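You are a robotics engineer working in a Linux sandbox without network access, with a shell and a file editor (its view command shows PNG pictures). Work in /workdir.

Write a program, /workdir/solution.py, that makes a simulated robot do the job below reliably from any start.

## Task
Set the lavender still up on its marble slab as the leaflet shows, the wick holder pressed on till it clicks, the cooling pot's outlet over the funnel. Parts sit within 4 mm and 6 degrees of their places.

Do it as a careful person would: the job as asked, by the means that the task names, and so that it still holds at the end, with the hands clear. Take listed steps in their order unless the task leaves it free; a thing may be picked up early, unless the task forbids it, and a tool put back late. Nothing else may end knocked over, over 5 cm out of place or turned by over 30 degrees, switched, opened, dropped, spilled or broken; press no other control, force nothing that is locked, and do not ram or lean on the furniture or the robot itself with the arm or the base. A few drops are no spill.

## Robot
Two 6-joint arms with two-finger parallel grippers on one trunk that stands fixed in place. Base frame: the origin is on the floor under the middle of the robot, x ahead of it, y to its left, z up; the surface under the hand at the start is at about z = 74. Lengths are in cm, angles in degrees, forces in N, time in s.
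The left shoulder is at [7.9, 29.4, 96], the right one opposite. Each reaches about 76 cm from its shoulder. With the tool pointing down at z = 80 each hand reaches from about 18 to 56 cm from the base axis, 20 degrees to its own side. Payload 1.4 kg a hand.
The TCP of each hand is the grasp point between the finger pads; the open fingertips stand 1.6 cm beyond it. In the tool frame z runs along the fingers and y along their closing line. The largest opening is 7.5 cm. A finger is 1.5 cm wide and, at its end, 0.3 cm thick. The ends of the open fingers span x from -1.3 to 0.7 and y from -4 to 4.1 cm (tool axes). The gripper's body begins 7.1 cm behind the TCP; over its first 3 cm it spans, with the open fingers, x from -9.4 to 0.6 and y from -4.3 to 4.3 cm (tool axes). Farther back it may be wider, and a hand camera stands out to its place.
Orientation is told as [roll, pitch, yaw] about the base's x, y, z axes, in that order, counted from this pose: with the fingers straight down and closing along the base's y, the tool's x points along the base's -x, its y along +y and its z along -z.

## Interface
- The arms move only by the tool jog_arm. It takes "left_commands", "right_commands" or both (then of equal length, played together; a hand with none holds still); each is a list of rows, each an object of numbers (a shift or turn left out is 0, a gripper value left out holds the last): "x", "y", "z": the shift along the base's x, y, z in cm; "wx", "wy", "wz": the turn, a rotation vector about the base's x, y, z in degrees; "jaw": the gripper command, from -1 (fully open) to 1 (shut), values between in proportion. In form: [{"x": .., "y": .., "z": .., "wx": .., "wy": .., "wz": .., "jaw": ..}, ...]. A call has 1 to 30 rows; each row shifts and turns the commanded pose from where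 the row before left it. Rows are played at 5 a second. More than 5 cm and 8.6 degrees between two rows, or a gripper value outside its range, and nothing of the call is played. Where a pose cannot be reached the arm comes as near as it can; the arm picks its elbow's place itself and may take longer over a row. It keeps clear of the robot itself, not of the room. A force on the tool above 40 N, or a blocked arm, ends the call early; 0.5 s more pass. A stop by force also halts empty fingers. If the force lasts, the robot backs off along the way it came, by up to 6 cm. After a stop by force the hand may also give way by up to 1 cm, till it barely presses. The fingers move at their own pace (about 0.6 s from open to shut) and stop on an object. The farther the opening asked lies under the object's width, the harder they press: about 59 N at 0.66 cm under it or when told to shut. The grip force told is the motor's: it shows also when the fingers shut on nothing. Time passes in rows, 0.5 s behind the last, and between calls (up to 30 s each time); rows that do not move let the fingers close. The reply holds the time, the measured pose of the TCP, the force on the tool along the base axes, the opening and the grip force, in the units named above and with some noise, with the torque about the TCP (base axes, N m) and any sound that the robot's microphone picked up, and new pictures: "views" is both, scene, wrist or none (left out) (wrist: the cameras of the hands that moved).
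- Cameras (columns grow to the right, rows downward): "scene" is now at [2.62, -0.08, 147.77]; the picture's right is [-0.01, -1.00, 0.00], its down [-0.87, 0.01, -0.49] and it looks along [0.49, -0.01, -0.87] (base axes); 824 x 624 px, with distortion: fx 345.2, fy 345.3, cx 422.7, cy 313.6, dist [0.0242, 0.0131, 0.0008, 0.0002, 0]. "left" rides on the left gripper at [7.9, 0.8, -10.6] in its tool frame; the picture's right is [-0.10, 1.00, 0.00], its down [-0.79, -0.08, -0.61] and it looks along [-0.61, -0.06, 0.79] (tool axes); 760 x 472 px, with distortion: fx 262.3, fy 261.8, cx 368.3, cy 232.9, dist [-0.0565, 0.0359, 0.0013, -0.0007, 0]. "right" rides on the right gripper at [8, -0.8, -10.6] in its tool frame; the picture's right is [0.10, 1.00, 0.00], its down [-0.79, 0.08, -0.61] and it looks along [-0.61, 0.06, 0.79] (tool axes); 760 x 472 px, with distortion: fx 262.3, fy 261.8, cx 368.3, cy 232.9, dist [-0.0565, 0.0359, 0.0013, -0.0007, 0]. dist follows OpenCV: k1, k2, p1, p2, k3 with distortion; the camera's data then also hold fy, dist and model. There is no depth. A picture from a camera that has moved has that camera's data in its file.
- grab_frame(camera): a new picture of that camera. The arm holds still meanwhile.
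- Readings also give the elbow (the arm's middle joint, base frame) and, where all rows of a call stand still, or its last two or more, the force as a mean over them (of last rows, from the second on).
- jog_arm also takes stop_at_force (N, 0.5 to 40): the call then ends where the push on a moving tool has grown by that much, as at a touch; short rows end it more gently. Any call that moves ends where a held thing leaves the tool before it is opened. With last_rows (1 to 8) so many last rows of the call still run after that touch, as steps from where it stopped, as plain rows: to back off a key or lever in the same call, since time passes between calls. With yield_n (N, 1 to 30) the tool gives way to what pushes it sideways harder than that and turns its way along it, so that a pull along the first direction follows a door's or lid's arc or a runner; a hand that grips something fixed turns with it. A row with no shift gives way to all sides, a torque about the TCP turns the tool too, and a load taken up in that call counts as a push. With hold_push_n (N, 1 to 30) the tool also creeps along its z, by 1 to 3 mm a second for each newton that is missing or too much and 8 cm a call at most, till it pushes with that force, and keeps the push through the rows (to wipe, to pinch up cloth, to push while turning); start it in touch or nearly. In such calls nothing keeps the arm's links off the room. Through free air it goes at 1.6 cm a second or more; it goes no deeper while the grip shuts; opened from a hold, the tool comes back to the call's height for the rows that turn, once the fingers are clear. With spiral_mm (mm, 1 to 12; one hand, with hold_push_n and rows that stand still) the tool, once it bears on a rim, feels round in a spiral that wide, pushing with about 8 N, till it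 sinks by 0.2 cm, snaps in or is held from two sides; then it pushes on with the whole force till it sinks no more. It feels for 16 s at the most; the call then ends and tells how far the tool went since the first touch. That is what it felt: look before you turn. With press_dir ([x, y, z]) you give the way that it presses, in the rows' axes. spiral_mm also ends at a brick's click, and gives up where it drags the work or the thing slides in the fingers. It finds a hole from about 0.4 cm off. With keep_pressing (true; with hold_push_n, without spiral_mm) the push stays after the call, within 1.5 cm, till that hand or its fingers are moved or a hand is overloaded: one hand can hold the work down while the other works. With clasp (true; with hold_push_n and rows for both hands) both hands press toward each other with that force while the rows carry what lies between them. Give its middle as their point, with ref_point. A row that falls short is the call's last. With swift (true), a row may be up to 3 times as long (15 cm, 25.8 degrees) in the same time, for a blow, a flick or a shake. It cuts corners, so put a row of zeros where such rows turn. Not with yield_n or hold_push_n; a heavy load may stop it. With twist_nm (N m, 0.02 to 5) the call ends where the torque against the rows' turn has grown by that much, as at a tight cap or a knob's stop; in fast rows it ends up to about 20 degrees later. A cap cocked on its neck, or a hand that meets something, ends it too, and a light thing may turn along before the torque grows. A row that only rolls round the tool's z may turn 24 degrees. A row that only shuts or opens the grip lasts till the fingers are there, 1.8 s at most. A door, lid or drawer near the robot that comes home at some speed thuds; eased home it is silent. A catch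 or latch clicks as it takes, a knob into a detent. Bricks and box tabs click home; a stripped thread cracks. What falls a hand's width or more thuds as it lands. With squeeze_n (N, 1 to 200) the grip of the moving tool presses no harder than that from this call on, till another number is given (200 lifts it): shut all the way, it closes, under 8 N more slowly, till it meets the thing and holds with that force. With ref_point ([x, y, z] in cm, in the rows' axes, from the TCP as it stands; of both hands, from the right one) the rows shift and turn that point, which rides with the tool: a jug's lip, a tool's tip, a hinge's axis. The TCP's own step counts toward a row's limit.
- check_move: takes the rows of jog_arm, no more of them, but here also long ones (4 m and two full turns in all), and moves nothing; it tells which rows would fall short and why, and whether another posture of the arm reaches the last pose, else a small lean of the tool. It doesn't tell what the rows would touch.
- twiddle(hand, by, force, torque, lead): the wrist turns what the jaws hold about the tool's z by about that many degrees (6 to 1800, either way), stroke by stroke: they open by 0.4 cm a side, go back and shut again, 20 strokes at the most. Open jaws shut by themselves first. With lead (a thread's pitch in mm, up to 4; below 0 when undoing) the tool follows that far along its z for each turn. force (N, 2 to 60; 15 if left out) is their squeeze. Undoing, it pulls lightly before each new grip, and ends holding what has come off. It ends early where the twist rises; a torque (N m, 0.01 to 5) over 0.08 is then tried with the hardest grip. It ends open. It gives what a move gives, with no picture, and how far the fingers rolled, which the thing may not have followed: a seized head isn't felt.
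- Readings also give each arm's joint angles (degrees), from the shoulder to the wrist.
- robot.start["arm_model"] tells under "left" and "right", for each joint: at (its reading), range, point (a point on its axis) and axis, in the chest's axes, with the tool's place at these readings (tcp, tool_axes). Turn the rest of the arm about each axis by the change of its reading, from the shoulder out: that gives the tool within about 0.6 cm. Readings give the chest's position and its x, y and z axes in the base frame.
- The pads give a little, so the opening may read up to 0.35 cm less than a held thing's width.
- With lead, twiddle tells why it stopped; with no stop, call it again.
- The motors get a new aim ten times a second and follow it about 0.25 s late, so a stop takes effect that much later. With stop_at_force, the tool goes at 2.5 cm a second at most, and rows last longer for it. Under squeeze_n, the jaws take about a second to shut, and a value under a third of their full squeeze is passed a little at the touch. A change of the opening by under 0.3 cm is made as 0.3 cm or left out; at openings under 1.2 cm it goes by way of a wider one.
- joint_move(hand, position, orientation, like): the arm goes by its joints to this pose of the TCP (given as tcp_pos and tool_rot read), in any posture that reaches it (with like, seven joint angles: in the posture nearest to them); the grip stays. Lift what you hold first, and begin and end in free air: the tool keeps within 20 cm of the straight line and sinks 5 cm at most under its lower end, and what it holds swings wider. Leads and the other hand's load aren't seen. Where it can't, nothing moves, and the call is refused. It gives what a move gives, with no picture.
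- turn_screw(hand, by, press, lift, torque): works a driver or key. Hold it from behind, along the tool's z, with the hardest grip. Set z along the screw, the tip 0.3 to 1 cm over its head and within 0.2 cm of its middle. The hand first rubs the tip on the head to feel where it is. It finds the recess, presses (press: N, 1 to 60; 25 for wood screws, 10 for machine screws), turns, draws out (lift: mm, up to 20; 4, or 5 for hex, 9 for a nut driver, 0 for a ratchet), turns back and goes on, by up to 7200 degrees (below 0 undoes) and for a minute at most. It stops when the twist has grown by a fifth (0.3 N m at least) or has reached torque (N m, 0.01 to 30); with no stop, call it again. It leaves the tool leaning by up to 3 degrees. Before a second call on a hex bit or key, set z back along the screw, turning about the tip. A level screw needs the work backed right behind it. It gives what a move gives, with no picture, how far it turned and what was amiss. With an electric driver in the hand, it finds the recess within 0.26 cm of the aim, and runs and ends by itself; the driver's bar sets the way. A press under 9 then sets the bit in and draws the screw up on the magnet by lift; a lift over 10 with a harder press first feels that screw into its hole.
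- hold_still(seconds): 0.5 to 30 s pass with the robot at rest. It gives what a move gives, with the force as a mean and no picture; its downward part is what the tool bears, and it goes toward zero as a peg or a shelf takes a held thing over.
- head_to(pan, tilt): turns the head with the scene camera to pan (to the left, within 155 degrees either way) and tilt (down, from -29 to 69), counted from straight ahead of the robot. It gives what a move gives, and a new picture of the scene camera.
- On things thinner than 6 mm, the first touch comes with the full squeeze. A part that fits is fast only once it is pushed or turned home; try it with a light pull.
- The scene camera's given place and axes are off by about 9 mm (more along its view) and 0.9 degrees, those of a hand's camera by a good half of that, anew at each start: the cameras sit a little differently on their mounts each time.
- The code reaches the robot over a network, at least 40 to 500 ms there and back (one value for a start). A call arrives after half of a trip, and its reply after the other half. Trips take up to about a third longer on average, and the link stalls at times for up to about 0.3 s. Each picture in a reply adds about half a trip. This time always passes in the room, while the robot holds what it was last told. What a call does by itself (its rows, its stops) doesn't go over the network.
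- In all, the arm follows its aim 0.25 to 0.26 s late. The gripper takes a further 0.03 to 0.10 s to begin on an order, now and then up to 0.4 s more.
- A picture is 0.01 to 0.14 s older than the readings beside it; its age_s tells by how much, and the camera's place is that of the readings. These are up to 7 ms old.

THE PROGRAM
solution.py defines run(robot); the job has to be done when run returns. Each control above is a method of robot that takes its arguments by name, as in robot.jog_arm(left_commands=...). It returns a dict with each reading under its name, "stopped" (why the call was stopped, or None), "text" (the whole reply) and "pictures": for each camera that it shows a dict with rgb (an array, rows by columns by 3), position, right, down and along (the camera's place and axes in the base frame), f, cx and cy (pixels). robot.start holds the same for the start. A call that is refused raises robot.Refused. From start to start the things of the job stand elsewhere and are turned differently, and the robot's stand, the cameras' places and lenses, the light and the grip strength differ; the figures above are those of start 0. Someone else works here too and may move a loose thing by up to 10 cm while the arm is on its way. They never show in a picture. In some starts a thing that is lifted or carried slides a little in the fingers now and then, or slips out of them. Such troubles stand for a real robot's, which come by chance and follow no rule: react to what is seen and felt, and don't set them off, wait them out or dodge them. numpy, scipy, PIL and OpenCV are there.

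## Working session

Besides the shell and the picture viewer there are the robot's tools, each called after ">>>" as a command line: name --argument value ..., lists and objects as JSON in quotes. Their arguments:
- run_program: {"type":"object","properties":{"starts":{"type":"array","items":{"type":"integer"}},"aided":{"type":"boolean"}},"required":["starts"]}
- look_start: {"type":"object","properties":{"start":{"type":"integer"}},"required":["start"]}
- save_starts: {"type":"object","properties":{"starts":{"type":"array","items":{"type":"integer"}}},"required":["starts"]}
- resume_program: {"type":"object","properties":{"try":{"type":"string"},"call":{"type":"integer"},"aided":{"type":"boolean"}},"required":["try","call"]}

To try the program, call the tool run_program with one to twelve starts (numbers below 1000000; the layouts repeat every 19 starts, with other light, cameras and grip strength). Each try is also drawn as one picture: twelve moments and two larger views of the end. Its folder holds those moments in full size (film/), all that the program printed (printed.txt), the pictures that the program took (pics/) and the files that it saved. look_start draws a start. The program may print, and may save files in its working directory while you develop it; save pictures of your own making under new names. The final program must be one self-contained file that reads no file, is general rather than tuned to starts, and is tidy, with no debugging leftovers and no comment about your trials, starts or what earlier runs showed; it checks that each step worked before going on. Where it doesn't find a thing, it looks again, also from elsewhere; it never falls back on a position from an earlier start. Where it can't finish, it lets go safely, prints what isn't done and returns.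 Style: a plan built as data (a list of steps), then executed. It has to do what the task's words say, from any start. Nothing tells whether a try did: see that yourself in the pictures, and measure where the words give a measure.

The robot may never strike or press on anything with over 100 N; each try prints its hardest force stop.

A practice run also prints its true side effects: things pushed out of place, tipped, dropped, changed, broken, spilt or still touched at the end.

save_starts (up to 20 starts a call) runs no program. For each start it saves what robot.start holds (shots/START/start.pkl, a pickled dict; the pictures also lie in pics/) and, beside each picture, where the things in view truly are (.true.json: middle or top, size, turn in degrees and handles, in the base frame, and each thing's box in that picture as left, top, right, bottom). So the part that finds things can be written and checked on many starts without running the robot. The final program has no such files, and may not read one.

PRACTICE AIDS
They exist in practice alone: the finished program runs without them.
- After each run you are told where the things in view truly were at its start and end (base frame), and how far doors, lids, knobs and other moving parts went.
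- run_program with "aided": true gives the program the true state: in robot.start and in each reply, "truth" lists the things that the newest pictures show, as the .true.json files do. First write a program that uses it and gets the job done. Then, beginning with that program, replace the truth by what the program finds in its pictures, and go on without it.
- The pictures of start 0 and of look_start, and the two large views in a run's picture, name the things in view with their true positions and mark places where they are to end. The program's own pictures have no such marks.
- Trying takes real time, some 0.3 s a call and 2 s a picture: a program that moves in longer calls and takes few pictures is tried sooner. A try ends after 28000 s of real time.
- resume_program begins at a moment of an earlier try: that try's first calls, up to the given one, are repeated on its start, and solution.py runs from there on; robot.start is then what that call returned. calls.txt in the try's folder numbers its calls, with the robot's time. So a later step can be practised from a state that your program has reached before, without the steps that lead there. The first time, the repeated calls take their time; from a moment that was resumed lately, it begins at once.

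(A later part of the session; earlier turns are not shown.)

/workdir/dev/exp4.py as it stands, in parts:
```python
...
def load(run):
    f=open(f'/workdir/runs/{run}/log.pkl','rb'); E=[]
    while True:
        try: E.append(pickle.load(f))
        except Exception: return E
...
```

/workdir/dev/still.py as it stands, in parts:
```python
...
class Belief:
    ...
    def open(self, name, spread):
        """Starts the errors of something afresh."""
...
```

View /workdir/runs/031_start31/film.png

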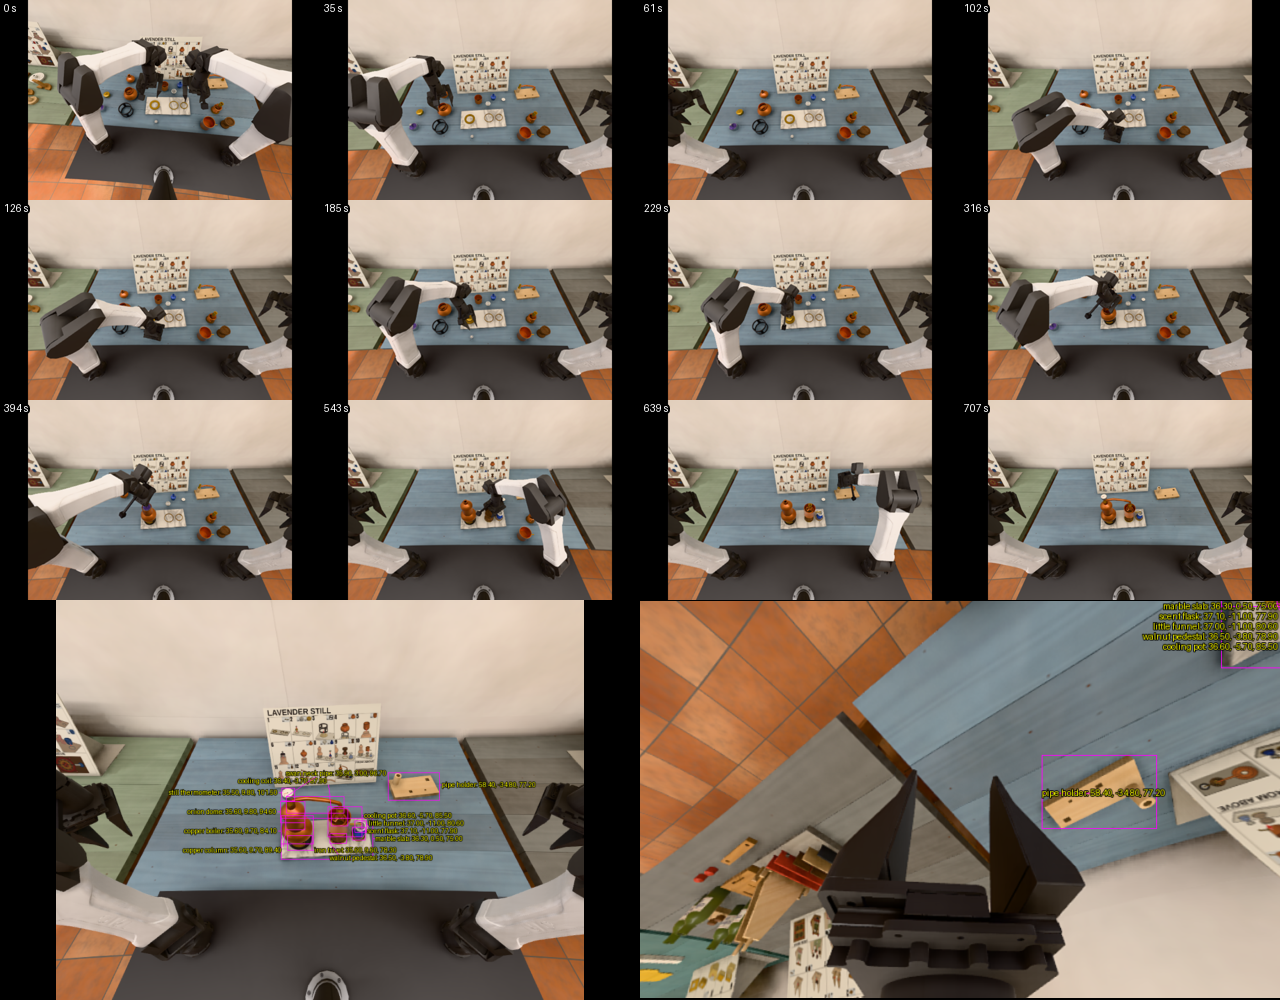

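```bash
cd /workdir/dev && cat fake.out; sed -n 25,75p ../runs/031_start31/calls.txt | cut -c1-220; ls ../runs/031_start31/pics | head -80 | tr '\n' ' '
```

```text
0 bul15 wil15 trl15 bol25 [Trouble with the boiler: left the tool.] bor60(5) col25 sil35 dol35 flr15 fur15 [Trouble with the funnel: left the tool.] fur35 per35 por25 [Trouble with the pot: left the tool.] [Trouble with the pot: no arm can take the pot to its place.] [Trouble with the pot: no arm can take the pot to its place.] [Trouble with the pot: no arm can take the pot to its place.] [Trouble with the pot: no arm can take the pot to its place.] [Trouble with the pot: no arm can take the pot to its place.] [Trouble with the pot: no arm can take the pot to its place.] [Trouble with the pot: no arm can take the pot to its place.] [Trouble with the pot: no arm can take the pot to its place.] [Trouble with the pot: no arm can take the pot to its place.] [Trouble with the pot: no arm can take the pot to its place.] [Trouble with the pot: no arm can take the pot to its place.] [Stopped: the pot does not get to its place.] [Not done: pot onto pedestal, coil onto pot, pipe onto dome, thermometer onto pipe.] | sim 446 calls 231 pics 96 cpu 66 low (np.float64(0.15), 39, 'wick holder') ['burner:[-0.33 -0.03 -0.17]', 'boiler:[-0.02 -0.24 -0.28]', 'sieve:[-0.27 -0.03 -0.27]', 'pedestal:[-0.11 -0.2  -0.07]']
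1 bul35 wil35 [Trouble with the wick holder: left the tool.] wil60(8) trl25 bol35 col42 sil42 dol47 flr15 fur25 [Trouble with the funnel: left the tool.] fur70 per25 por25 cor35 pi*r47 [Trouble with the pipe: left the tool.] [Trouble with the pipe: no arm can take the pipe to its place.] [Trouble with the pipe: no arm can take the pipe to its place.] [Trouble with the pipe: no arm can take the pipe to its place.] [Trouble with the pipe: no arm can take the pipe to its place.] [Trouble with the pipe: no arm can take the pipe to its place.] [Trouble with the pipe: no arm can take the pipe to its place.] [Trouble with the pipe: no arm can take the pipe to its place.] [Trouble with the pipe: no arm can take the pipe to its place.] [Trouble with the pipe: no arm can take the pipe to its place.] [Trouble with the pipe: no arm can take the pipe to its place.] [Trouble with the pipe: no arm can take the pipe to its place.] [Stopped: the pipe does not get to its place.] [Not done: pipe onto dome, thermometer onto pipe.] | sim 507 calls 264 pics 109 cpu 259 low (np.float64(-0.06), 0, 'wick holder') ['trivet:[-0.11  0.04 -0.31]', 'dome:[-0.2  -0.03 -0.22]']
2 bul35 wil15 trl15 bol25 col25 [Trouble with the column: left the tool.] col75 sil35 dol42 flr25 fur52(9) per35 po*r15 por35 cor47 [Trouble with the coil: left the tool.] co_r120 cor75 pir65(4) [Trouble with the pipe: left the tool.] [Trouble with the pipe: no arm can take the pipe to its place.] [Trouble with the pipe: no arm can take the pipe to its place.] [Trouble with the pipe: no arm can take the pipe to its place.] [Trouble with the pipe: no arm can take the pipe to its place.] [Trouble with the pipe: no arm can take the pipe to its place.] [Trouble with the pipe: no arm can take the pipe to its place.] [Trouble with the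 pipe: no arm can take the pipe to its place.] [Trouble with the pipe: no arm can take the pipe to its place.] [Trouble with the pipe: no arm can take the pipe to its place.] [Trouble with the pipe: no arm can take the pipe to its place.] [Trouble with the pipe: no arm can take the pipe to its place.] [Stopped: the pipe does not get to its place.] [Not done: pipe onto dome, thermometer onto pipe.] | sim 565 calls 299 pics 124 cpu 236 low (np.float64(0.02), 2, 'coil') ['burner:[-0.07 -0.22  0.01]', 'trivet:[-0.2  -0.15 -0.09]', 'boiler:[-0.27  0.21 -0.29]', 'column:[-0.16  0.18 -0.27]', 'pot:None', 'coil:None']
3 bul35 [Trouble with the burner: left the tool.] bul45(6) wil15 trl15 bol25 col25 sil35 dol35 flr47 fur47 per35 [Trouble with the pedestal: left the tool.] per75(6) por42 cor47 [Trouble with the coil: left the tool.] cor47 pir50 thr42 [The still is set up.] | sim 599 calls 314 pics 125 cpu 78 low (np.float64(-0.05), 0, 'wick holder') ['wick holder:[-0.29  0.25  0.03]', 'trivet:[-0.19  0.14 -0.23]', 'sieve:[-0.2  -0.07 -0.16]', 'dome:[-0.29  0.06 -0.18]', 'flask:[-0.27 -0.17 -0.03]', 'coil:[-0.13  0.2  -0.34]', 'pipe:[-0.33 -0.01 -0.07]']
4 bul15 wil15 trl15 bol25 col35 sil25 dol35 [Trouble with the dome: left the tool.] dol90(4) flr15 fur15 per25 por0 cor25 pir47 [Trouble with the pipe: left the tool.] pi*r60(7) [Trouble with the pipe: the pipe stands elsewhere than it seemed.] [Trouble with the pipe: no arm can take the pipe to its place.] [Trouble with the pipe: no arm can take the pipe to its place.] [Trouble with the pipe: no arm can take the pipe to its place.] [Trouble with the pipe: no arm can take the pipe to its place.] [Trouble with the pipe: no arm can take the pipe to its place.] [Trouble with the pipe: no arm can take the pipe to its place.] [Trouble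 with the pipe: no arm can take the pipe to its place.] [Trouble with the pipe: no arm can take the pipe to its place.] [Trouble with the pipe: no arm can take the pipe to its place.] [Trouble with the pipe: no arm can take the pipe to its place.] [Stopped: the pipe does not get to its place.] [Not done: pipe onto dome, thermometer onto pipe.] | sim 506 calls 262 pics 106 cpu 310 low (np.float64(-0.14), 2, 'dome') ['boiler:[-0.23  0.08 -0.09]', 'flask:[-0.18 -0.15 -0.23]', 'pot:[-0.26 -0.19 -0.22]']
5 bur15 wir35 [Trouble with the wick holder: left the tool.] wir45(6) trr15 bor42 co*l0 [Trouble with the column: left the tool.] co*l25 cor52 sir25 do*l42 dor35 flr42 fur25 [Trouble with the funnel: left the tool.] fur65 per25 po*r25 pol42 cor75(4) pi*r35 pir42 thr35 [The still is set up.] | sim 737 calls 370 pics 153 cpu 125 low (np.float64(0.1), 0, 'funnel') ['column:None', 'column:[0.13 0.17 0.21]', 'dome:None', 'dome:[-0.29 -0.01  0.17]', 'funnel:[-0.19 -0.09 -0.07]', 'pedestal:[ 0.06 -0.19 -0.11]', 'pot:None', 'pot:[-0.25  0.15 -0.05]', 'pipe:[-0.25  0.07 -0.18]', 'thermometer:[-0.21 -0.1  -0.3 ]']
6 bul42 [Trouble with the burner: left the tool.] bu*l45(5) bur35 wil42 [Trouble with the wick holder: left the tool.] wil42 trr47 bol47 col54 sil52 dol54 [Trouble with the dome: left the tool.] do_l75(5) dol90 flr15 fur47(4) per25 por25 cor35 pi*r50(4) pir50 thr47 [The still is set up.] | sim 681 calls 346 pics 146 cpu 199 low (np.float64(0.16), 39, 'wick holder') ['burner:None', 'boiler:[-0.25  0.31 -0.03]', 'sieve:[ 0.08  0.2  -0.12]', 'dome:None', 'funnel:[-0.2  -0.13 -0.08]', 'pipe:[-0.14 -0.24 -0.17]', 'pipe:[ 0.15 -0.22  0.05]', 'thermometer:[-0.24 -0.08  0.2 ]']
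7 bul15 [Trouble with the burner: left the tool.] bul15 wil15 [Trouble with the wick holder: left the tool.] wi_l90(4) wil61(5) trl15 bol25 col25 sil35 [Trouble with the sieve: left the tool.] si_l120 sil65 dol35 flr15 fur25 per15 por15 cor35 pir47 thr42 [The still is set up.] | sim 624 calls 326 pics 139 cpu 227 low (np.float64(-0.11), 39, 'pipe') ['wick holder:None', 'sieve:None', 'flask:[-0.15 -0.16  0.17]', 'funnel:[-0.22 -0.1  -0.24]', 'pedestal:[-0.15 -0.2  -0.16]']
8 bul35 [Trouble with the burner: left the tool.] bu_l120(12) [Trouble with the burner: the fingers did not close on the burner as they should.] bu_l120 [Trouble with the burner: the burner stands elsewhere than it seemed.] bu_l120(5) bul56(4) wil25 trl15 bol15 col35 sil25 dol35 [Trouble with the dome: left the tool.] do_l120 dol90(4) flr15 fur35 pel35 por25 [Trouble with the pot: left the tool.] po*r47(4) por25 cor25 pil54 thr47(5) [The still is set up.] | sim 721 calls 383 pics 152 cpu 449 low (np.float64(-1.57), 45, 'burner') ['burner:None', 'wick holder:[-0.19  0.08  0.03]', 'boiler:[-0.35  0.11 -0.22]', 'column:[ 0.17 -0.14  0.21]', 'sieve:[-0.09  0.19 -0.13]', 'dome:None', 'funnel:[-0.17 -0.3  -0.14]', 'pedestal:[-0.34  0.15 -0.34]', 'pot:None', 'pipe:[-0.25  0.03 -0.23]', 'thermometer:[-0.08 -0.19 -0.39]']
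9 bur35 wir35 [Trouble with the wick holder: left the tool.] wil60 trl42 bol47 col47 sir47 dol54 flr15 fur0 per25 por25 cor42 [Trouble with the coil: left the tool.] cor75(5) pir56(4) [Trouble with the pipe: left the tool.] [Trouble with the pipe: no arm can take the pipe to its place.] [Trouble with the pipe: no arm can take the pipe to its place.] [Trouble with the pipe: no arm can take the pipe to its place.] [Trouble with the pipe: no arm can take the pipe to its place.] [Trouble with the pipe: no arm can take the pipe to its place.] [Trouble with the pipe: no arm can take the pipe to its place.] [Trouble with the pipe: no arm can take the pipe to its place.] [Trouble with the pipe: no arm can take the pipe to its place.] [Trouble with the pipe: no arm can take the pipe to its place.] [Trouble with the pipe: no arm can take the pipe to its place.] [Trouble with the pipe: no arm can take the pipe to its place.] [Stopped: the pipe does not get to its place.] [Not done: pipe onto dome, thermometer onto pipe.] | sim 525 calls 272 pics 110 cpu 372 low (np.float64(0.01), 20, 'coil') ['trivet:[-0.22  0.18 -0.32]', 'boiler:[-0.28 -0.16 -0.39]', 'flask:[-0.23 -0.18  0.02]', 'pot:[-0.18  0.09 -0.01]']
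10 bul25 wil42 trl25 [Trouble with the trivet: left the tool.] trl50 bol35 col47 sir42 dol42 [Trouble with the dome: left the tool.] dol90(5) [Trouble with the dome: the dome stands elsewhere than it seemed.] dol90(6) flr15 fur15 fur15 per15 [Trouble with the pedestal: left the tool.] per15 po*r50(6) por42 cor35 pir47 thr58(11) [Trouble with the thermometer: out of the right arm's reach.] thr58(12) [Trouble with the thermometer: out of the right arm's reach.] thr58(12) [Trouble with the thermometer: out of the right arm's reach.] thr58(12) [Trouble with the thermometer: out of the right arm's reach.] thr58(12) [Trouble with the thermometer: out of the right arm's reach.] thr58(12) [Trouble with the thermometer: out of the right arm's reach.] thr58(12) [Trouble with the thermometer: out of the right arm's reach.] thr58(12) [Trouble with the thermometer: out of the right arm's reach.] thr58(12) [Trouble with the thermometer: out of the right arm's reach.] thr58(12) [Trouble with the thermometer: out of the right arm's reach.] thr58(12) [Trouble with the thermometer: out of the right arm's reach.] thr58(12) [Trouble with the thermometer: out of the right arm's reach.] [Stopped: the thermometer does not get to its place.] [Not done: thermometer onto pipe.] | sim 638 calls 342 pics 133 cpu 165 low (np.float64(-0.07), 39, 'pipe') ['burner:[-0.25  0.16 -0.02]', 'boiler:[-0.17 -0.13 -0.06]', 'column:[0.01 0.07 0.34]', 'sieve:[-0.21 -0.15 -0.22]', 'flask:[0.23 0.01 0.21]', 'funnel:[-0.48 -0.03  0.16]', 'pot:None', 'pot:[ 0.17 -0.12 -0.06]', 'coil:[-0.25  0.06 -0.3 ]']
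11 bul35 wil35 trl35 bol42 col42 [Trouble with the column: left the tool.] col75 sil47 dol50 flr15 fur15 per25 por25 cor50 [Trouble with the coil: left the tool.] [Trouble with the coil: no arm can take the coil to its place.] [Trouble with the coil: no arm can take the coil to its place.] [Trouble with the coil: no arm can take the coil to its place.] [Trouble with the coil: no arm can take the coil to its place.] [Trouble with the coil: no arm can take the coil to its place.] [Trouble with the coil: no arm can take the coil to its place.] [Trouble with the coil: no arm can take the coil to its place.] [Trouble with the coil: no arm can take the coil to its place.] [Trouble with the coil: no arm can take the coil to its place.] [Trouble with the coil: no arm can take the coil to its place.] [Trouble with the coil: no arm can take the coil to its place.] [Stopped: the coil does not get to its place.] [Not done: coil onto pot, pipe onto dome, thermometer onto pipe.] | sim 437 calls 226 pics 97 cpu 255 low (np.float64(0.11), 39, 'burner') ['trivet:[ 0.34 -0.16  0.1 ]', 'column:[-0.25 -0.02  0.01]', 'dome:[-0.19  0.24 -0.04]', 'pedestal:[-0.2  -0.14  0.16]']
12 bul15 [Trouble with the burner: left the tool.] bu_l90 bul54 wil15 trl15 bol15 [Trouble with the boiler: left the tool.] bo_l90 bol60(4) col25 sil25 dol35 flr25 fur25 per0 por25 cor25 pir47 [Trouble with the pipe: left the tool.] [Trouble with the pipe: no arm can take the pipe to its place.] [Trouble with the pipe: no arm can take the pipe to its place.] [Trouble with the pipe: no arm can take the pipe to its place.] [Trouble with the pipe: no arm can take the pipe to its place.] [Trouble with the pipe: no arm can take the pipe to its place.] [Trouble with the pipe: no arm can take the pipe to its place.] [Trouble with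 the pipe: no arm can take the pipe to its place.] [Trouble with the pipe: no arm can take the pipe to its place.] [Trouble with the pipe: no arm can take the pipe to its place.] [Trouble with the pipe: no arm can take the pipe to its place.] [Trouble with the pipe: no arm can take the pipe to its place.] [Stopped: the pipe does not get to its place.] [Not done: pipe onto dome, thermometer onto pipe.] | sim 569 calls 293 pics 124 cpu 547 low (np.float64(-0.35), 1, 'boiler') ['burner:None', 'boiler:None', 'funnel:[-0.22 -0.12 -0.23]']
13 bul35 [Trouble with the burner: left the tool.] bu*l45(5) bur25 wil35 trl35 bol42 col42 sil50 dol50 flr35 [Trouble with the flask: left the tool.] flr35 fur42 per0 por25 cor25 pir70(5) thr42 [Trouble with the thermometer: left the tool.] thr42 [The still is set up.] | sim 607 calls 321 pics 132 cpu 87 low (np.float64(-0.06), 0, 'thermometer') ['burner:None', 'burner:[-0.07 -0.3  -0.23]', 'dome:[-0.08  0.11 -0.36]', 'flask:[-0.26 -0.04 -0.04]', 'funnel:[-0.18 -0.15 -0.11]']
14 bur25 wil35 trl35 bor54 col52 sir42 [Trouble with the sieve: left the tool.] sil61 dol50 flr47 fur42 [Trouble with the funnel: left the tool.] fu_r90(4) [Trouble with the funnel: the funnel stands elsewhere than it seemed.] fu_r90(6) ful65 per25 por0 cor35 pir47 thr42 [Trouble with the thermometer: left the tool.] thr42 [The still is set up.] | sim 652 calls 335 pics 133 cpu 123 low (np.float64(-0.02), 0, 'burner') ['burner:[-0.25 -0.09 -0.3 ]', 'trivet:[-0.03  0.29 -0.22]', 'boiler:[-0.3  -0.27 -0.5 ]', 'dome:[ 0.14  0.29 -0.14]', 'funnel:None', 'pedestal:[-0.21 -0.04 -0.11]', 'pipe:[-0.04 -0.2   0.4 ]']
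15 bul15 wil25 trl15 bol15 col25 [Trouble with the column: left the tool.] col45 sil25 dol25 flr25 fur25 per0 [Trouble with the pedestal: left the tool.] per60 por15 cor25 pir35 thr42 [Trouble with the thermometer: left the tool.] thr47 [The still is set up.] | sim 580 calls 302 pics 125 cpu 82 low (np.float64(0.05), 40, 'pipe') ['trivet:[-0.26  0.34 -0.23]', 'funnel:[-0.14 -0.18 -0.02]', 'pedestal:[-0.23 -0.15 -0.19]', 'coil:[ 0.19 -0.13 -0.11]', 'pipe:[ 0.04 -0.25 -0.1 ]']
16 bul25 wir25 trr15 [Trouble with the trivet: left the tool.] trl50(4) bol35 cor35 sil47 dol42 flr15 fur25 per15 por15 [Trouble with the pot: left the tool.] po*l50(5) po*l15 por35 cor35 pir47 thr50 [Trouble with the thermometer: left the tool.] thr50 [The still is set up.] | sim 660 calls 345 pics 138 cpu 113 low (np.float64(-0.49), 43, 'trivet') ['wick holder:[-0.29 -0.17 -0.04]', 'column:[-0.18  0.16  0.05]', 'flask:[-0.25 -0.09 -0.14]', 'pedestal:[-0.34 -0.17 -0.27]', 'pot:None', 'pot:None', 'thermometer:[-0.1  -0.25 -0.18]']
17 bul25 wil50(5) trl25 [Trouble with the trivet: left the tool.] trl50(6) bol25 col35 [Trouble with the column: left the tool.] col90(4) sil35 dol42 flr47 fur35 per15 por25 [Trouble with the pot: left the tool.] por47(5) cor35 pir47 thr42 [The still is set up.] | sim 569 calls 300 pics 125 cpu 103 low (np.float64(-0.29), 39, 'wick holder') ['wick holder:[-0.22  0.14 -0.15]', 'trivet:[-0.07  0.3  -0.22]', 'funnel:[-0.3  -0.02  0.17]']
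18 bul47 [Trouble with the burner: left the tool.] bu_l75(7) bur45 wil25 trl25 bol35 col35 sil35 dol35 flr25 fur35 per25 por25 cor35 [Trouble with the coil: left the tool.] cor60 pir47 thr42 [Trouble with the thermometer: left the tool.] thr42 [The still is set up.] | sim 611 calls 315 pics 131 cpu 161 low (np.float64(0.12), 39, 'wick holder') ['burner:None', 'trivet:[-0.41  0.06 -0.38]', 'sieve:[-0.18  0.13 -0.2 ]', 'flask:[-0.35 -0.06 -0.23]', 'pipe:[ 0.22 -0.12  0.21]']
25 60.4 s jog_arm
26 61.2 s joint_move
27 63.8 s jog_arm
28 66.1 s jog_arm
29 67.8 s jog_arm
30 69.5 s jog_arm
31 71.6 s jog_arm
32 77.7 s jog_arm
33 79.8 s jog_arm
34 81.4 s jog_arm
35 82.6 s jog_arm
36 84.0 s jog_arm
37 84.8 s jog_arm
38 86.6 s jog_arm
39 88.0 s jog_arm
40 90.0 s jog_arm
41 93.6 s joint_move
42 96.2 s jog_arm
43 97.8 s jog_arm
44 99.9 s jog_arm
45 101.1 s jog_arm
46 102.3 s jog_arm
47 103.5 s jog_arm
48 104.5 s jog_arm
49 105.6 s jog_arm
50 108.7 s jog_arm
51 109.5 s joint_move
52 114.5 s jog_arm
53 115.5 s head_to
54 120.8 s joint_move
55 126.0 s jog_arm
56 127.7 s jog_arm
57 130.4 s jog_arm
58 131.6 s jog_arm
59 132.8 s jog_arm
60 133.9 s jog_arm
61 135.1 s jog_arm
62 136.1 s jog_arm
63 138.9 s jog_arm
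64 139.7 s joint_move
65 144.8 s jog_arm
66 145.8 s head_to
67 166.7 s joint_move
68 170.6 s jog_arm
69 173.1 s jog_arm
70 175.6 s jog_arm
71 176.7 s jog_arm
72 178.1 s jog_arm
73 179.3 s jog_arm
74 180.3 s jog_arm
75 181.4 s jog_arm
000_left.json 000_left.png 000_right.json 000_right.png 000_scene.json 000_scene.png 006_scene.json 006_scene.png 009_left.json 009_left.png 011_left.json 011_left.png 014_left.json 014_left.png 017_left.json 017_left.png 022_right.json 022_right.png 025_right.json 025_right.png 028_right.json 028_right.png 030_right.json 030_right.png 036_left.json 036_left.png 037_left.json 037_left.png 041_left.json 041_left.png 042_left.json 042_left.png 044_left.json 044_left.png 049_left.json 049_left.png 052_left.json 052_left.png 055_left.json 055_left.png 057_left.json 057_left.png 072_scene.json 072_scene.png 074_left.json 074_left.png 076_left.json 076_left.png 089_scene.json 089_scene.png 092_left.json 092_left.png 093_left.json 093_left.png 105_scene.json 105_scene.png 107_left.json 107_left.png 109_left.json 109_left.png 113_left.json 113_left.png 114_left.json 114_left.png 116_left.json 116_left.png 123_left.json 123_left.png 131_left.json 131_left.png 133_left.json 133_left.png 134_left.json 134_left.png 138_left.json 138_left.png 139_left.json 139_left.png 141_left.json 141_left.png 
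```

```bash
cd /workdir/dev && cat > run_cap.py <<'E'
import logger
def run(robot):
    logger.CAP=95; logger.run(robot)
E
cat > ../solution.py <<'E'
import sys; sys.path.insert(0,'/workdir/dev')
from run_cap import run
E
cat lg.py tr.py sz.py sv.py
```

```text
from kitfit import *
import glob
def load(run):
    f=open(glob.glob(f'/workdir/runs/{run}/log.pkl')[0],'rb'); E=[]
    while True:
        try: E.append(pickle.load(f))
        except Exception: return E
def pic(e):
    p=dict(e[4]); p['rgb']=cv2.imdecode(p['rgb'],1); return p
def centre(n,F):
    k=KIT[n]; c={'pot':(1.93,0,3.75),'pipe':(6.75,0,4.75),'pipe rest':(6.75,-2.5,3.24),'slab':(0,0,1)}.get(n,(0,0,k.height/2)); return apply(F,np.array(c,float))[0]
def world_yaw(E):
    """yaw of the belief's frame against the true one, from the parts at the first pick"""
    T={}
    for e in E:
        if e[0]=='see':
            T={**e[9],**T}; F=e[8]
            if e[2]=='wick holder': break
    N=[n for n in T if n in F and n not in('leaflet','burner','wick holder')]
    if len(N)<3: return np.eye(3)
    A=np.array([centre(n,F[n])[:2]@[1,1j] for n in N]); B=np.array([np.array(T[n]['centre'][:2])@[1,1j] for n in N])
    for _ in range(2):
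        r=np.vdot(A-A.mean(),B-B.mean()); r/=abs(r); k=abs((A-A.mean())*r-B+B.mean())<1.5; A,B=(A[k],B[k]) if k.sum()>2 else (A,B)
    return about(UP,np.degrees(np.angle(r)))
def show(E,lo=0,hi=9999,calls=True):
    W=world_yaw(E)
    for e in E:
        if not lo<=e[1]<=hi: continue
        if e[0]=='call' and calls:
            _,n,step,name,k,r,T,rt,_,stack=e; h=k.get('hand') or ('left' if 'left_commands' in k else 'right'); rows=k.get(h+'_commands',[])
            extra=[l for l in r['text'].split('\n') if not re.match(r'(time|left_|right_|chest|head pan|picture|left joints|right joints|stops so far)',l)]
            print(f'{n} t{r["time"]:.0f} r{rt:.0f} {stack.split("/",1)[-1]} {len(rows)}r',{a:b for a,b in k.items() if a in('hold_push_n','squeeze_n')} or '',np.array(r[h+'_tcp_pos']),'F',np.round(r[h+'_ft_force']),'w',r[h+'_gripper_width'],' '.join(extra)[:300])
        if e[0]=='see':
            _,n,step,cam,p,before,doubts,Q,F,T,stack=e; o=f'   see{n} '+' '.join(f'{a[:3]}{q*100:.0f}'+(f'/{s:.0f}' if s>6 else '') for a,(q,s,sh) in Q.items() if sh>.3 or a==step)
            st=next((s for s in PLAN if s.part==step),None)
            if st and step in T and step in F:
                ref=st.onto if st.onto in T and 'place' in stack else 'slab'
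                if ref in T:
                    tr=np.array(T[step]['centre'])-T[ref]['centre']; es=W@(centre(step,F[step])-centre(ref,F[ref])); o+=f' | true-{ref[:3]} {tr} err {es-tr} tilt {T[step].get("tilt")}/{lean(F[step]):.1f}'
            print(o)
        if e[0]=='follow' and calls and e[3]['load']!=e[3]['load0']: print(f"   load {e[3]['load']:.2f}")
        if e[0]=='plan': t=e[3]; print(f'PLAN {e[2]} onto {t.step.onto} {t.hand} cost {t.cost:.1f} pitch {np.degrees(np.arccos(-t.tool[2,2])):.0f}')
        if e[0]=='print': print('PRINT',e[3])
if __name__=='__main__':
    show(load(sys.argv[1]),*[int(a) for a in sys.argv[2:]])
"""changes of the truth over a run"""
from lg import *
E=load(sys.argv[1]); last={}; names=sys.argv[2:]
for e in E:
    if e[0]=='plan': t=e[3]
    if e[0]=='print': print(e[1],e[3][:90])
    if e[0]=='see':
        for a,T in e[9].items():
            if names and a not in names: continue
            v=(np.array(T['centre']),T['yaw'],T.get('tilt',0))
            if a in last and (a!=e[2] or names) and (norm(v[0]-last[a][0][0])>.25 or abs(v[2]-last[a][0][2])>2 or abs(wrapped(v[1]-last[a][0][1]))>3): print(f'{last[a][1]}..{e[1]} during {e[2]}: {a}',*last[a][0],'->',*v)
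            last[a]=(v,e[1])
from sv import *
def zoom(e,name,dots=True,n=370):
    sc=pickle.loads(e[5]); p=pic(e); v=View(p); F=e[8]; v.eye=F[e[3]]
    if e[3]!='head': h=e[3].split()[0]; v.mask_fingers(F[h],sc.openings[h])
    im=overlay(v,KIT[name],F[name],[(KIT[m],F[m]) for m in F if m in KIT and m!=name],n,dots); cv2.putText(im,f'{e[1]} {e[7].get(name,(0,))[0]:.2f}',(5,18),0,.55,(255,255,0),1); return im
if __name__=='__main__':
    ims=[]
    for a in sys.argv[2:]:
        run,ns=a.split(':'); E=load(run)
        for n in ns.split(','):
            ims+=[zoom(e,sys.argv[1],'n' not in n) for e in E if e[0]=='see' and e[1]==int(n.rstrip('n'))]
    save('../pics/a.png',ims,4)
from lg import *
def draw(e,names=None,crop=None,k=1.0):
    p=pic(e); v=View(p); F=e[8]; v.eye=F[e[3]]; im=(255*(p['rgb']/255)**.75).astype('uint8'); im=cv2.resize(im,None,fx=k,fy=k,interpolation=cv2.INTER_CUBIC)
    if e[3]!='head': h=e[3].split()[0]; v.mask_fingers(F[h],pickle.loads(e[5]).openings[h])
    for n in F:
        if n in KIT and (names is None or n in names):
            o=Outline(v,KIT[n],F[n],[(KIT[m],F[m]) for m in F if m in KIT and m!=n])
            if len(o.rows):
                for q in o.drawn(F[n])[0]: cv2.circle(im,tuple(int(x) for x in ((q+.5)*k-.5)*16),12,(0,255,0),-1,cv2.LINE_AA,4)
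    if crop: im=im[int(crop[1]*k):int(crop[3]*k),int(crop[0]*k):int(crop[2]*k)]
    im=np.ascontiguousarray(im[::-1,::-1] if e[3]!='head' else im); cv2.putText(im,f'{e[1]} {e[2]}',(5,18),0,.55,(255,255,0),1); return im
if __name__=='__main__':
    ims=[]; C={}
    for a in sys.argv[1:]:
        run,ns=a.split(':'); E=load(run)
        for n in ns.split(','):
            for e in E:
                if e[0]=='see' and e[1]==int(n.rstrip('wn')): ims.append(cv2.resize(draw(e,() if 'n' in n else None),(560,420),interpolation=cv2.INTER_AREA) if 'w' in n or e[3]=='head' else draw(e,() if 'n' in n else None,crop=(168,40,568,340),k=1.4))
    save('../pics/a.png',ims,3 if len(ims)>4 else 2)
```

>>> run_program --starts '[31]' --aided true

```text
start 31: the program ran to its end; ended at 224 s after 96 calls; force stops 0; side effects: hs boiler is still touched; picture: runs/032_start31/film.png
truly, at the start (base frame, cm): marble slab middle [36.3, 0.5, 75.0], turned -86.0 degrees; spirit burner middle [41.3, 46.3, 75.6], turned -133.0 degrees; iron trivet middle [29.7, 28.5, 76.9], turned -107.0 degrees; copper boiler middle [42.6, 28.5, 77.7], turned 175.0 degrees; copper column middle [51.1, 4.0, 76.8], turned 87.0 degrees; lavender sieve middle [30.0, 46.3, 77.0], turned -179.0 degrees; onion dome middle [56.7, 31.7, 77.3], turned -168.0 degrees; scent flask middle [54.3, -7.7, 76.5], turned 59.0 degrees; little funnel middle [47.7, -3.3, 75.4], turned 86.0 degrees; walnut pedestal middle [26.1, -37.5, 77.5], turned 78.0 degrees; cooling pot middle [24.6, -26.9, 77.7], turned -86.0 degrees; cooling coil middle [35.9, -32.8, 79.2], turned -176.0 degrees; swan neck pipe middle [60.9, -34.5, 79.4], turned -82.0 degrees; still thermometer middle [51.8, -15.4,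 75.1], turned -87.0 degrees; wick holder middle [23.8, 7.4, 74.9], turned -163.0 degrees; leaflet middle [69.8, 1.2, 87.3], turned -86.0 degrees
truly, at the end (base frame, cm): marble slab middle [36.3, 0.5, 75.0], turned -86.0 degrees; iron trivet middle [35.5, 9.7, 78.3], turned 93.0 degrees; copper boiler middle [35.5, 9.7, 84.1], turned 139.0 degrees; copper column middle [51.1, 4.0, 76.8], turned 87.0 degrees; lavender sieve middle [30.0, 46.3, 77.0], turned -179.0 degrees; onion dome middle [56.7, 31.7, 77.3], turned -168.0 degrees; scent flask middle [54.3, -7.7, 76.5], turned 59.0 degrees; little funnel middle [47.7, -3.3, 75.4], turned 86.0 degrees; walnut pedestal middle [26.1, -37.5, 77.5], turned 78.0 degrees; cooling pot middle [24.6, -26.9, 77.7], turned -86.0 degrees; cooling coil middle [35.9, -32.8, 79.2], turned -176.0 degrees; swan neck pipe middle [60.9, -34.5, 79.4], turned -82.0 degrees; still thermometer middle [51.8, -15.4, 75.1], turned -87.0 degrees; leaflet middle [69.8, 1.2, 87.3], turned -86.0 degrees; pipe holder middle [58.4, -34.9, 77.2], turned -82.0 degrees
Traceback (most recent call last):
  File "/workdir/dev/logger.py", line 34, in run
    try: main(Spy(),st,put) if main else S.run(Spy())
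                                         ~~~~~^^^^^^^
  File "/workdir/dev/still.py", line 2294, in run
    job.carry_out()
    ~~~~~~~~~~~~~^^
  File "/workdir/dev/still.py", line 2283, in carry_out
    self.attempt(step)
    ~~~~~~~~~~~~^^^^^^
  File "/workdir/dev/still.py", line 2267, in attempt
    self.place(self.arms[self.transfer.hand])
    ~~~~~~~~~~^^^^^^^^^^^^^^^^^^^^^^^^^^^^^^^
  File "/workdir/dev/still.py", line 2168, in place
    self.release(arm)
    ~~~~~~~~~~~~^^^^^
  File "/workdir/dev/still.py", line 2186, in release
    arm.push(arm.joints, np.linspace(-arm.load, 0, 4)[1:], arm.load_point)
    ~~~~~~~~^^^^^^^^^^^^^^^^^^^^^^^^^^^^^^^^^^^^^^^^^^^^^^^^^^^^^^^^^^^^^^
  File "/workdir/dev/still.py", line 1529, in push
    self.play(commands)
    ~~~~~~~~~^^^^^^^^^^
  File "/workdir/dev/still.py", line 1521, in play
    self.jog(rows[begin:begin + 30], **({"views": "wrist"} if look and begin + 30 >= len(rows) else {}))
    ~~~~~~~~^^^^^^^^^^^^^^^^^^^^^^^^^^^^^^^^^^^^^^^^^^^^^^^^^^^^^^^^^^^^^^^^^^^^^^^^^^^^^^^^^^^^^^^^^^^^
  File "/workdir/dev/still.py", line 1479, in jog
    self.read(self.robot.jog_arm(**{self.hand + "_commands": rows}, **options))
              ~~~~~~~~~~~~~~~~~~^^^^^^^^^^^^^^^^^^^^^^^^^^^^^^^^^^^^^^^^^^^^^^
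  File "/workdir/dev/logger.py", line 15, in call
    if st['n']>CAP: raise RuntimeError('call cap')
                    ^^^^^^^^^^^^^^^^^^^^^^^^^^^^^^
RuntimeError: call cap

calls 96 sim 224.2 real 742
```

```bash
cd /workdir/dev; ps aux | grep fake | head -3; python lg.py 032_start31 20 70 | cut -c1-230
```

```text
agent    11518  0.0  0.0   4320  2664 ?        S    02:50   0:00 grep fake
20 t52 r101 tour/peer/go/catch_up 0r  [ 49.58 -39.96  95.96] F [-6.  2. -2.] w 7.5 
21 t56 r109 tour/peer/go/travel 16r  [43.84 -5.95 98.51] F [5. 1. 2.] w 7.5 
   see21 sla69 col46 boi44 fla51 tri37 fun70 dom35 sie51 bur42
22 t57 r111 tour/peer/go/catch_up 0r  [43.82 -5.94 98.51] F [5. 2. 1.] w 7.5 
23 t61 r119 tour/peer/go/travel 17r  [ 33.72 -21.92  94.81] F [0. 0. 2.] w 7.5 
   see23 sla49 pip75 pot58 coi53 ped64 col38 fla44 fun58
PLAN burner onto slab left cost 0.8 pitch 15
24 t64 r126 attempt/pick/park/go/catch_up 0r  [ 33.69 -21.94  94.78] F [0. 1. 1.] w 7.5 
25 t67 r130 attempt/pick/park/go/travel 10r  [ 25.06 -47.91 100.05] F [ 4. -2.  3.] w 7.5 
26 t68 r132 attempt/pick/go/catch_up 0r  [ 25.2   48.24 100.38] F [ 2.  1. -1.] w 7.5 
27 t70 r137 attempt/pick/go/travel 10r  [40.75 46.73 81.24] F [1. 1. 2.] w 6.4 
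   see27 boi59 dom58 bur59 | true-sla [ 5.  45.8  0.6] err [ 0.14  0.17 -0.01] tilt 0/0.0
28 t73 r142 attempt/pick/glide 7r  [41.31 46.67 77.43] F [0. 0. 3.] w 6.4 
   see28 dom57 bur49 | true-sla [ 5.  45.8  0.6] err [ 0.15  0.18 -0.  ] tilt 0/0.0
29 t75 r145 attempt/pick/glide 4r  [41.33 46.85 76.73] F [0. 0. 2.] w 6.4 
30 t76 r149 attempt/pick/set_opening 1r {'squeeze_n': 60.0} [41.34 46.79 76.66] F [0. 1. 5.] w 4.26 
31 t78 r155 attempt/pick/glide 7r  [41.37 46.73 81.17] F [ 0. -0. -4.] w 4.26 
   load 0.73
   see31 boi57 dom58 bur68 | true-sla [ 5.  45.7  4.9] err [ 0.21  0.19 -0.04] tilt 0/0.1
32 t85 r174 attempt/place/carry/go/travel 24r  [35.72  9.31 80.89] F [1. 1. 2.] w 4.26 
   load 0.72
   see32 sla48 col39 wic54 bur55 | true-sla [-0.3  9.7  4.8] err [ 0.02 -0.06 -0.06] tilt 1/0.4
33 t87 r182 attempt/place/lower/glide 5r  [35.54  8.87 79.36] F [-0. -0.  2.] w 4.26 
   load 0.75
   see33 sla48 col40 wic55 bur62 | true-sla [-0.5  9.3  3.3] err [ 0.08  0.04 -0.07] tilt 1/0.5
34 t89 r187 attempt/place/lower/poise/trim/trim 3r  [35.58  8.72 79.42] F [-1.  2. -1.] w 4.26 
35 t91 r190 attempt/place/lower/poise/trim/trim 3r  [35.57  8.79 79.24] F [-2.  1.  1.] w 4.26 
36 t92 r195 attempt/place/lower/poise/trim/trim 3r  [35.64  8.7  79.3 ] F [-0. -0. -0.] w 4.26 
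37 t93 r198 attempt/place/lower/poise/trim/trim 3r  [35.57  8.73 79.08] F [-2.  1.  1.] w 4.26 
38 t94 r202 attempt/place/lower/sink/trim/trim 3r  [35.44  8.84 78.62] F [-1.  0.  0.] w 4.26 
39 t96 r206 attempt/place/lower/sink/glide 4r  [35.41  8.9  78.08] F [0. 1. 3.] w 4.26 
40 t96 r211 attempt/place/lower/look 1r  [35.41  8.9  78.08] F [1. 1. 5.] w 4.26 
   see40 sla43 col42 wic60 bur67 | true-sla [-0.7  9.2  2. ] err [ 0.06  0.04 -0.02] tilt 0/0.1
41 t99 r218 attempt/place/release/push 4r  [35.36  8.86 78.08] F [-0.  1.  6.] w 4.26 
42 t100 r223 attempt/place/release/set_opening 1r  [35.41  8.85 78.14] F [0. 1. 1.] w 6.36 
43 t102 r228 attempt/place/release/glide 7r  [35.44  8.86 82.69] F [ 1. -0. -3.] w 6.36 
   see43 sla49 col40 wic43 bur48 | true-sla [-0.7  9.2  2. ] err [ 0.06  0.05 -0.03] tilt 0/0.0
PLAN wick holder onto burner left cost 1.1 pitch 15
44 t107 r241 attempt/pick/go/catch_up 0r  [35.48  8.83 82.77] F [ 0.  1. -2.] w 6.36 
45 t110 r247 attempt/pick/go/travel 10r  [23.31  6.39 80.72] F [-0. -1.  2.] w 4.06 
   see45 sla44 pip74 bur62 fun55 the57 wic54 | true-sla [-12.5   6.9  -0.1] err [0.05 0.11 0.06] tilt 0/0.0
46 t112 r255 attempt/pick/glide 7r  [23.33  6.46 76.76] F [-0. -0.  3.] w 4.06 
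   see46 sla41 bur71 the52 wic56 | true-sla [-12.5   6.9  -0.1] err [0.04 0.11 0.06] tilt 0/0.0
47 t114 r260 attempt/pick/glide 4r  [23.25  6.62 76.05] F [-0.  0.  3.] w 4.06 
48 t115 r264 attempt/pick/set_opening 1r {'squeeze_n': 60.0} [23.24  6.63 76.03] F [-1. -0.  6.] w 1.98 
49 t117 r273 attempt/pick/glide 7r  [23.15  6.74 80.57] F [ 0.  0. -4.] w 1.98 
   load 0.09
   see49 sla45 pip72 bur63 fun53 the52 wic53 | true-sla [-12.7   7.1   4.3] err [0.05 0.06 0.06] tilt 0/0.3
50 t123 r297 attempt/place/carry/go/travel 20r  [34.79  8.6  82.64] F [-4.  2. -0.] w 1.98 
   load 0.22
   see50 sla49 boi44 pip75 bur53 dom40 fla38 fun41 the64 wic50 | true-bur [-0.4 -0.4  4.6] err [-0.03 -0.02  0.04] tilt 0/0.6
51 t125 r309 attempt/place/lower/glide 5r  [35.5   9.1  81.29] F [-0.  0.  3.] w 1.98 
   load 0.20
   see51 sla47 boi45 pip73 bur58 dom43 fla38 fun37 the64 wic59 | true-bur [0.3 0.  3.2] err [-0.03  0.01  0.08] tilt 0/0.2
52 t128 r321 attempt/place/lower/poise/trim/trim 3r  [35.39  8.96 81.01] F [-2.  2.  1.] w 1.98 
53 t129 r327 attempt/place/lower/sink/trim/trim 3r  [35.23  9.07 80.59] F [-2.  1.  1.] w 1.98 
54 t130 r334 attempt/place/lower/sink/trim/trim 3r  [35.22  9.02 80.39] F [ 1. -1.  8.] w 1.98 
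55 t131 r340 attempt/place/lower/sink/trim/trim 3r  [35.21  9.01 80.35] F [ 0. -1.  9.] w 1.98 
56 t133 r347 attempt/place/lower/sink/glide 4r  [35.13  8.88 80.32] F [ 1. -1. 11.] w 1.98 
57 t133 r354 attempt/place/lower/look 1r  [35.14  8.88 80.31] F [ 2. -0. 11.] w 1.98 
   see57 sla45 boi45 pip74 bur58 dom51 fla39 fun40 the61 wic59 | true-bur [0.  0.  2.3] err [0.01 0.02 0.03] tilt 0/0.7
58 t138 r382 attempt/place/lower/press/push 18r  [35.09  8.91 80.18] F [-2.  2.  8.] w 1.98 
59 t143 r406 attempt/place/lower/press/push 18r  [35.08  8.92 80.11] F [-1.  1.  8.] w 1.98 
60 t147 r432 attempt/place/lower/press/push 18r  [35.08  8.9  79.7 ] F [-1.  1.  7.] w 1.98 heard: snap
61 t148 r441 attempt/place/lower/press 3r  [35.23  8.97 79.78] F [0. 0. 3.] w 1.98 
62 t149 r445 attempt/place/release/set_opening 1r  [35.42  8.85 79.8 ] F [0. 0. 0.] w 4.08 
63 t151 r450 attempt/place/release/glide 7r  [35.29  8.99 84.31] F [ 1.  0. -3.] w 4.08 
   see63 sla51 tri61 boi46 pip75 bur58 col38 dom38 fla43 fun41 the60 wic58 | true-bur [0.  0.  1.7] err [0.01 0.01 0.06] tilt 0/0.0
PLAN trivet onto slab left cost 0.9 pitch 15
64 t155 r462 attempt/pick/go/catch_up 0r  [35.36  8.97 84.39] F [ 1.  0. -3.] w 4.08 
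65 t158 r473 attempt/pick/go/travel 14r  [33.83 26.78 84.69] F [ 4. -1. -1.] w 2.48 
   see65 boi51 dom44 sie43 tri51 | true-sla [-6.6 28.   1.9] err [-0.01  0.11 -0.02] tilt 0/0.0
66 t161 r483 attempt/pick/glide 8r  [33.65 26.97 80.59] F [ 0. -2.  3.] w 2.48 
   see66 boi55 dom54 tri53 | true-sla [-6.6 28.   1.9] err [-0.01  0.11 -0.02] tilt 0/0.0
67 t164 r491 attempt/pick/glide 4r  [33.54 26.93 79.76] F [-0.  0.  3.] w 2.48 
68 t164 r496 attempt/pick/set_opening 1r {'squeeze_n': 60.0} [33.55 26.99 79.74] F [-1. -0.  6.] w 0.52 
69 t167 r508 attempt/pick/glide 7r  [33.48 26.99 84.15] F [ 0. -0. -5.] w 0.52 
   load 1.57
   see69 boi50 dom44 sie35 tri46 | true-sla [-6.6 28.2  6.2] err [ 0.06  0.21 -0.  ] tilt 1/0.8
70 t174 r542 attempt/place/carry/go/travel 27r  [31.52  9.04 87.6 ] F [ 0. -0. -1.] w 0.52 
   load 1.52
   see70 sla55 pip55 col41 bur43 fla31 fun52 wic48 the59 tri44 | true-sla [-0.5  9.6  9.6] err [0.11 0.05 0.  ] tilt 1/0.7
```

```bash
cd /workdir/runs/031_start31 && ls -la --time-style=full-iso . pics | head -30; ls -la --time-style=full-iso pics | tail -3; python - <<'E'
import cv2,numpy as np,json
ims=[]
for n in ('055','057','074','076','092','093','107','109'):
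    im=cv2.imread(f'pics/{n}_left.png')[60:360,218:518]; im=(255*(im/255)**.75).astype('uint8')[::-1,::-1].copy(); cv2.putText(im,n,(5,18),0,.55,(0,255,255),1); ims.append(im)
    j=json.load(open(f'pics/{n}_left.json')); print(n,np.round(j['position'],2),np.round(j['along'],2))
cv2.imwrite('/workdir/pics/a.png',np.vstack([np.hstack(ims[0::2]),np.hstack(ims[1::2])]))
E
```

```text
.:
total 1448
drwxr-xr-x  4 agent agent    4096 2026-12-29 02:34:39.025342679 +0000 .
drwxr-xr-x 95 agent agent    4096 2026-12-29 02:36:03.381338890 +0000 ..
-rw-r--r--  1 agent agent    6285 1970-01-01 00:00:00.000000000 +0000 calls.txt
drwxr-xr-x  2 agent agent    4096 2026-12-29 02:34:38.993342680 +0000 film
-rw-r--r--  1 agent agent 1335836 1970-01-01 00:00:00.000000000 +0000 film.png
drwxr-xr-x  2 agent agent   12288 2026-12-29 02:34:11.941125442 +0000 pics
-rw-r--r--  1 agent agent     294 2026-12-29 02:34:12.109343887 +0000 printed.txt
-rw-r--r--  1 agent agent  103923 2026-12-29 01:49:39.789463898 +0000 solution.py

pics:
total 59700
drwxr-xr-x 2 agent agent  12288 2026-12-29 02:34:11.941125442 +0000 .
drwxr-xr-x 4 agent agent   4096 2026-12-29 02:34:39.025342679 +0000 ..
-rw-r--r-- 1 agent agent    273 1970-01-01 00:00:00.000000000 +0000 000_left.json
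-rw-r--r-- 1 agent agent 425634 1970-01-01 00:00:00.000000000 +0000 000_left.png
-rw-r--r-- 1 agent agent    275 1970-01-01 00:00:00.000000000 +0000 000_right.json
-rw-r--r-- 1 agent agent 556651 1970-01-01 00:00:00.000000000 +0000 000_right.png
-rw-r--r-- 1 agent agent    270 1970-01-01 00:00:00.000000000 +0000 000_scene.json
-rw-r--r-- 1 agent agent 681164 1970-01-01 00:00:00.000000000 +0000 000_scene.png
-rw-r--r-- 1 agent agent    268 1970-01-01 00:00:00.000000000 +0000 006_scene.json
-rw-r--r-- 1 agent agent 657383 1970-01-01 00:00:00.000000000 +0000 006_scene.png
-rw-r--r-- 1 agent agent    276 1970-01-01 00:00:00.000000000 +0000 009_left.json
-rw-r--r-- 1 agent agent 427677 1970-01-01 00:00:00.000000000 +0000 009_left.png
-rw-r--r-- 1 agent agent    274 1970-01-01 00:00:00.000000000 +0000 011_left.json
-rw-r--r-- 1 agent agent 406365 1970-01-01 00:00:00.000000000 +0000 011_left.png
-rw-r--r-- 1 agent agent    276 1970-01-01 00:00:00.000000000 +0000 014_left.json
-rw-r--r-- 1 agent agent 490527 1970-01-01 00:00:00.000000000 +0000 014_left.png
-rw-r--r-- 1 agent agent    275 1970-01-01 00:00:00.000000000 +0000 017_left.json
-rw-r--r-- 1 agent agent 557167 1970-01-01 00:00:00.000000000 +0000 363_right.png
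-rw-r--r-- 1 agent agent    268 1970-01-01 00:00:00.000000000 +0000 366_scene.json
-rw-r--r-- 1 agent agent 645589 1970-01-01 00:00:00.000000000 +0000 366_scene.png
055 [27.1  16.63 88.34] [-0.28 -0.77 -0.57]
057 [26.84 16.81 86.15] [-0.28 -0.78 -0.57]
074 [26.93 16.84 88.24] [-0.27 -0.77 -0.58]
076 [26.8  16.85 86.55] [-0.29 -0.77 -0.57]
092 [20.73  9.76 93.04] [ 0.29 -0.16 -0.95]
093 [20.5   9.78 90.2 ] [ 0.29 -0.18 -0.94]
107 [25.82 17.36 88.46] [-0.21 -0.8  -0.57]
109 [25.53 17.29 84.54] [-0.21 -0.8  -0.56]
```

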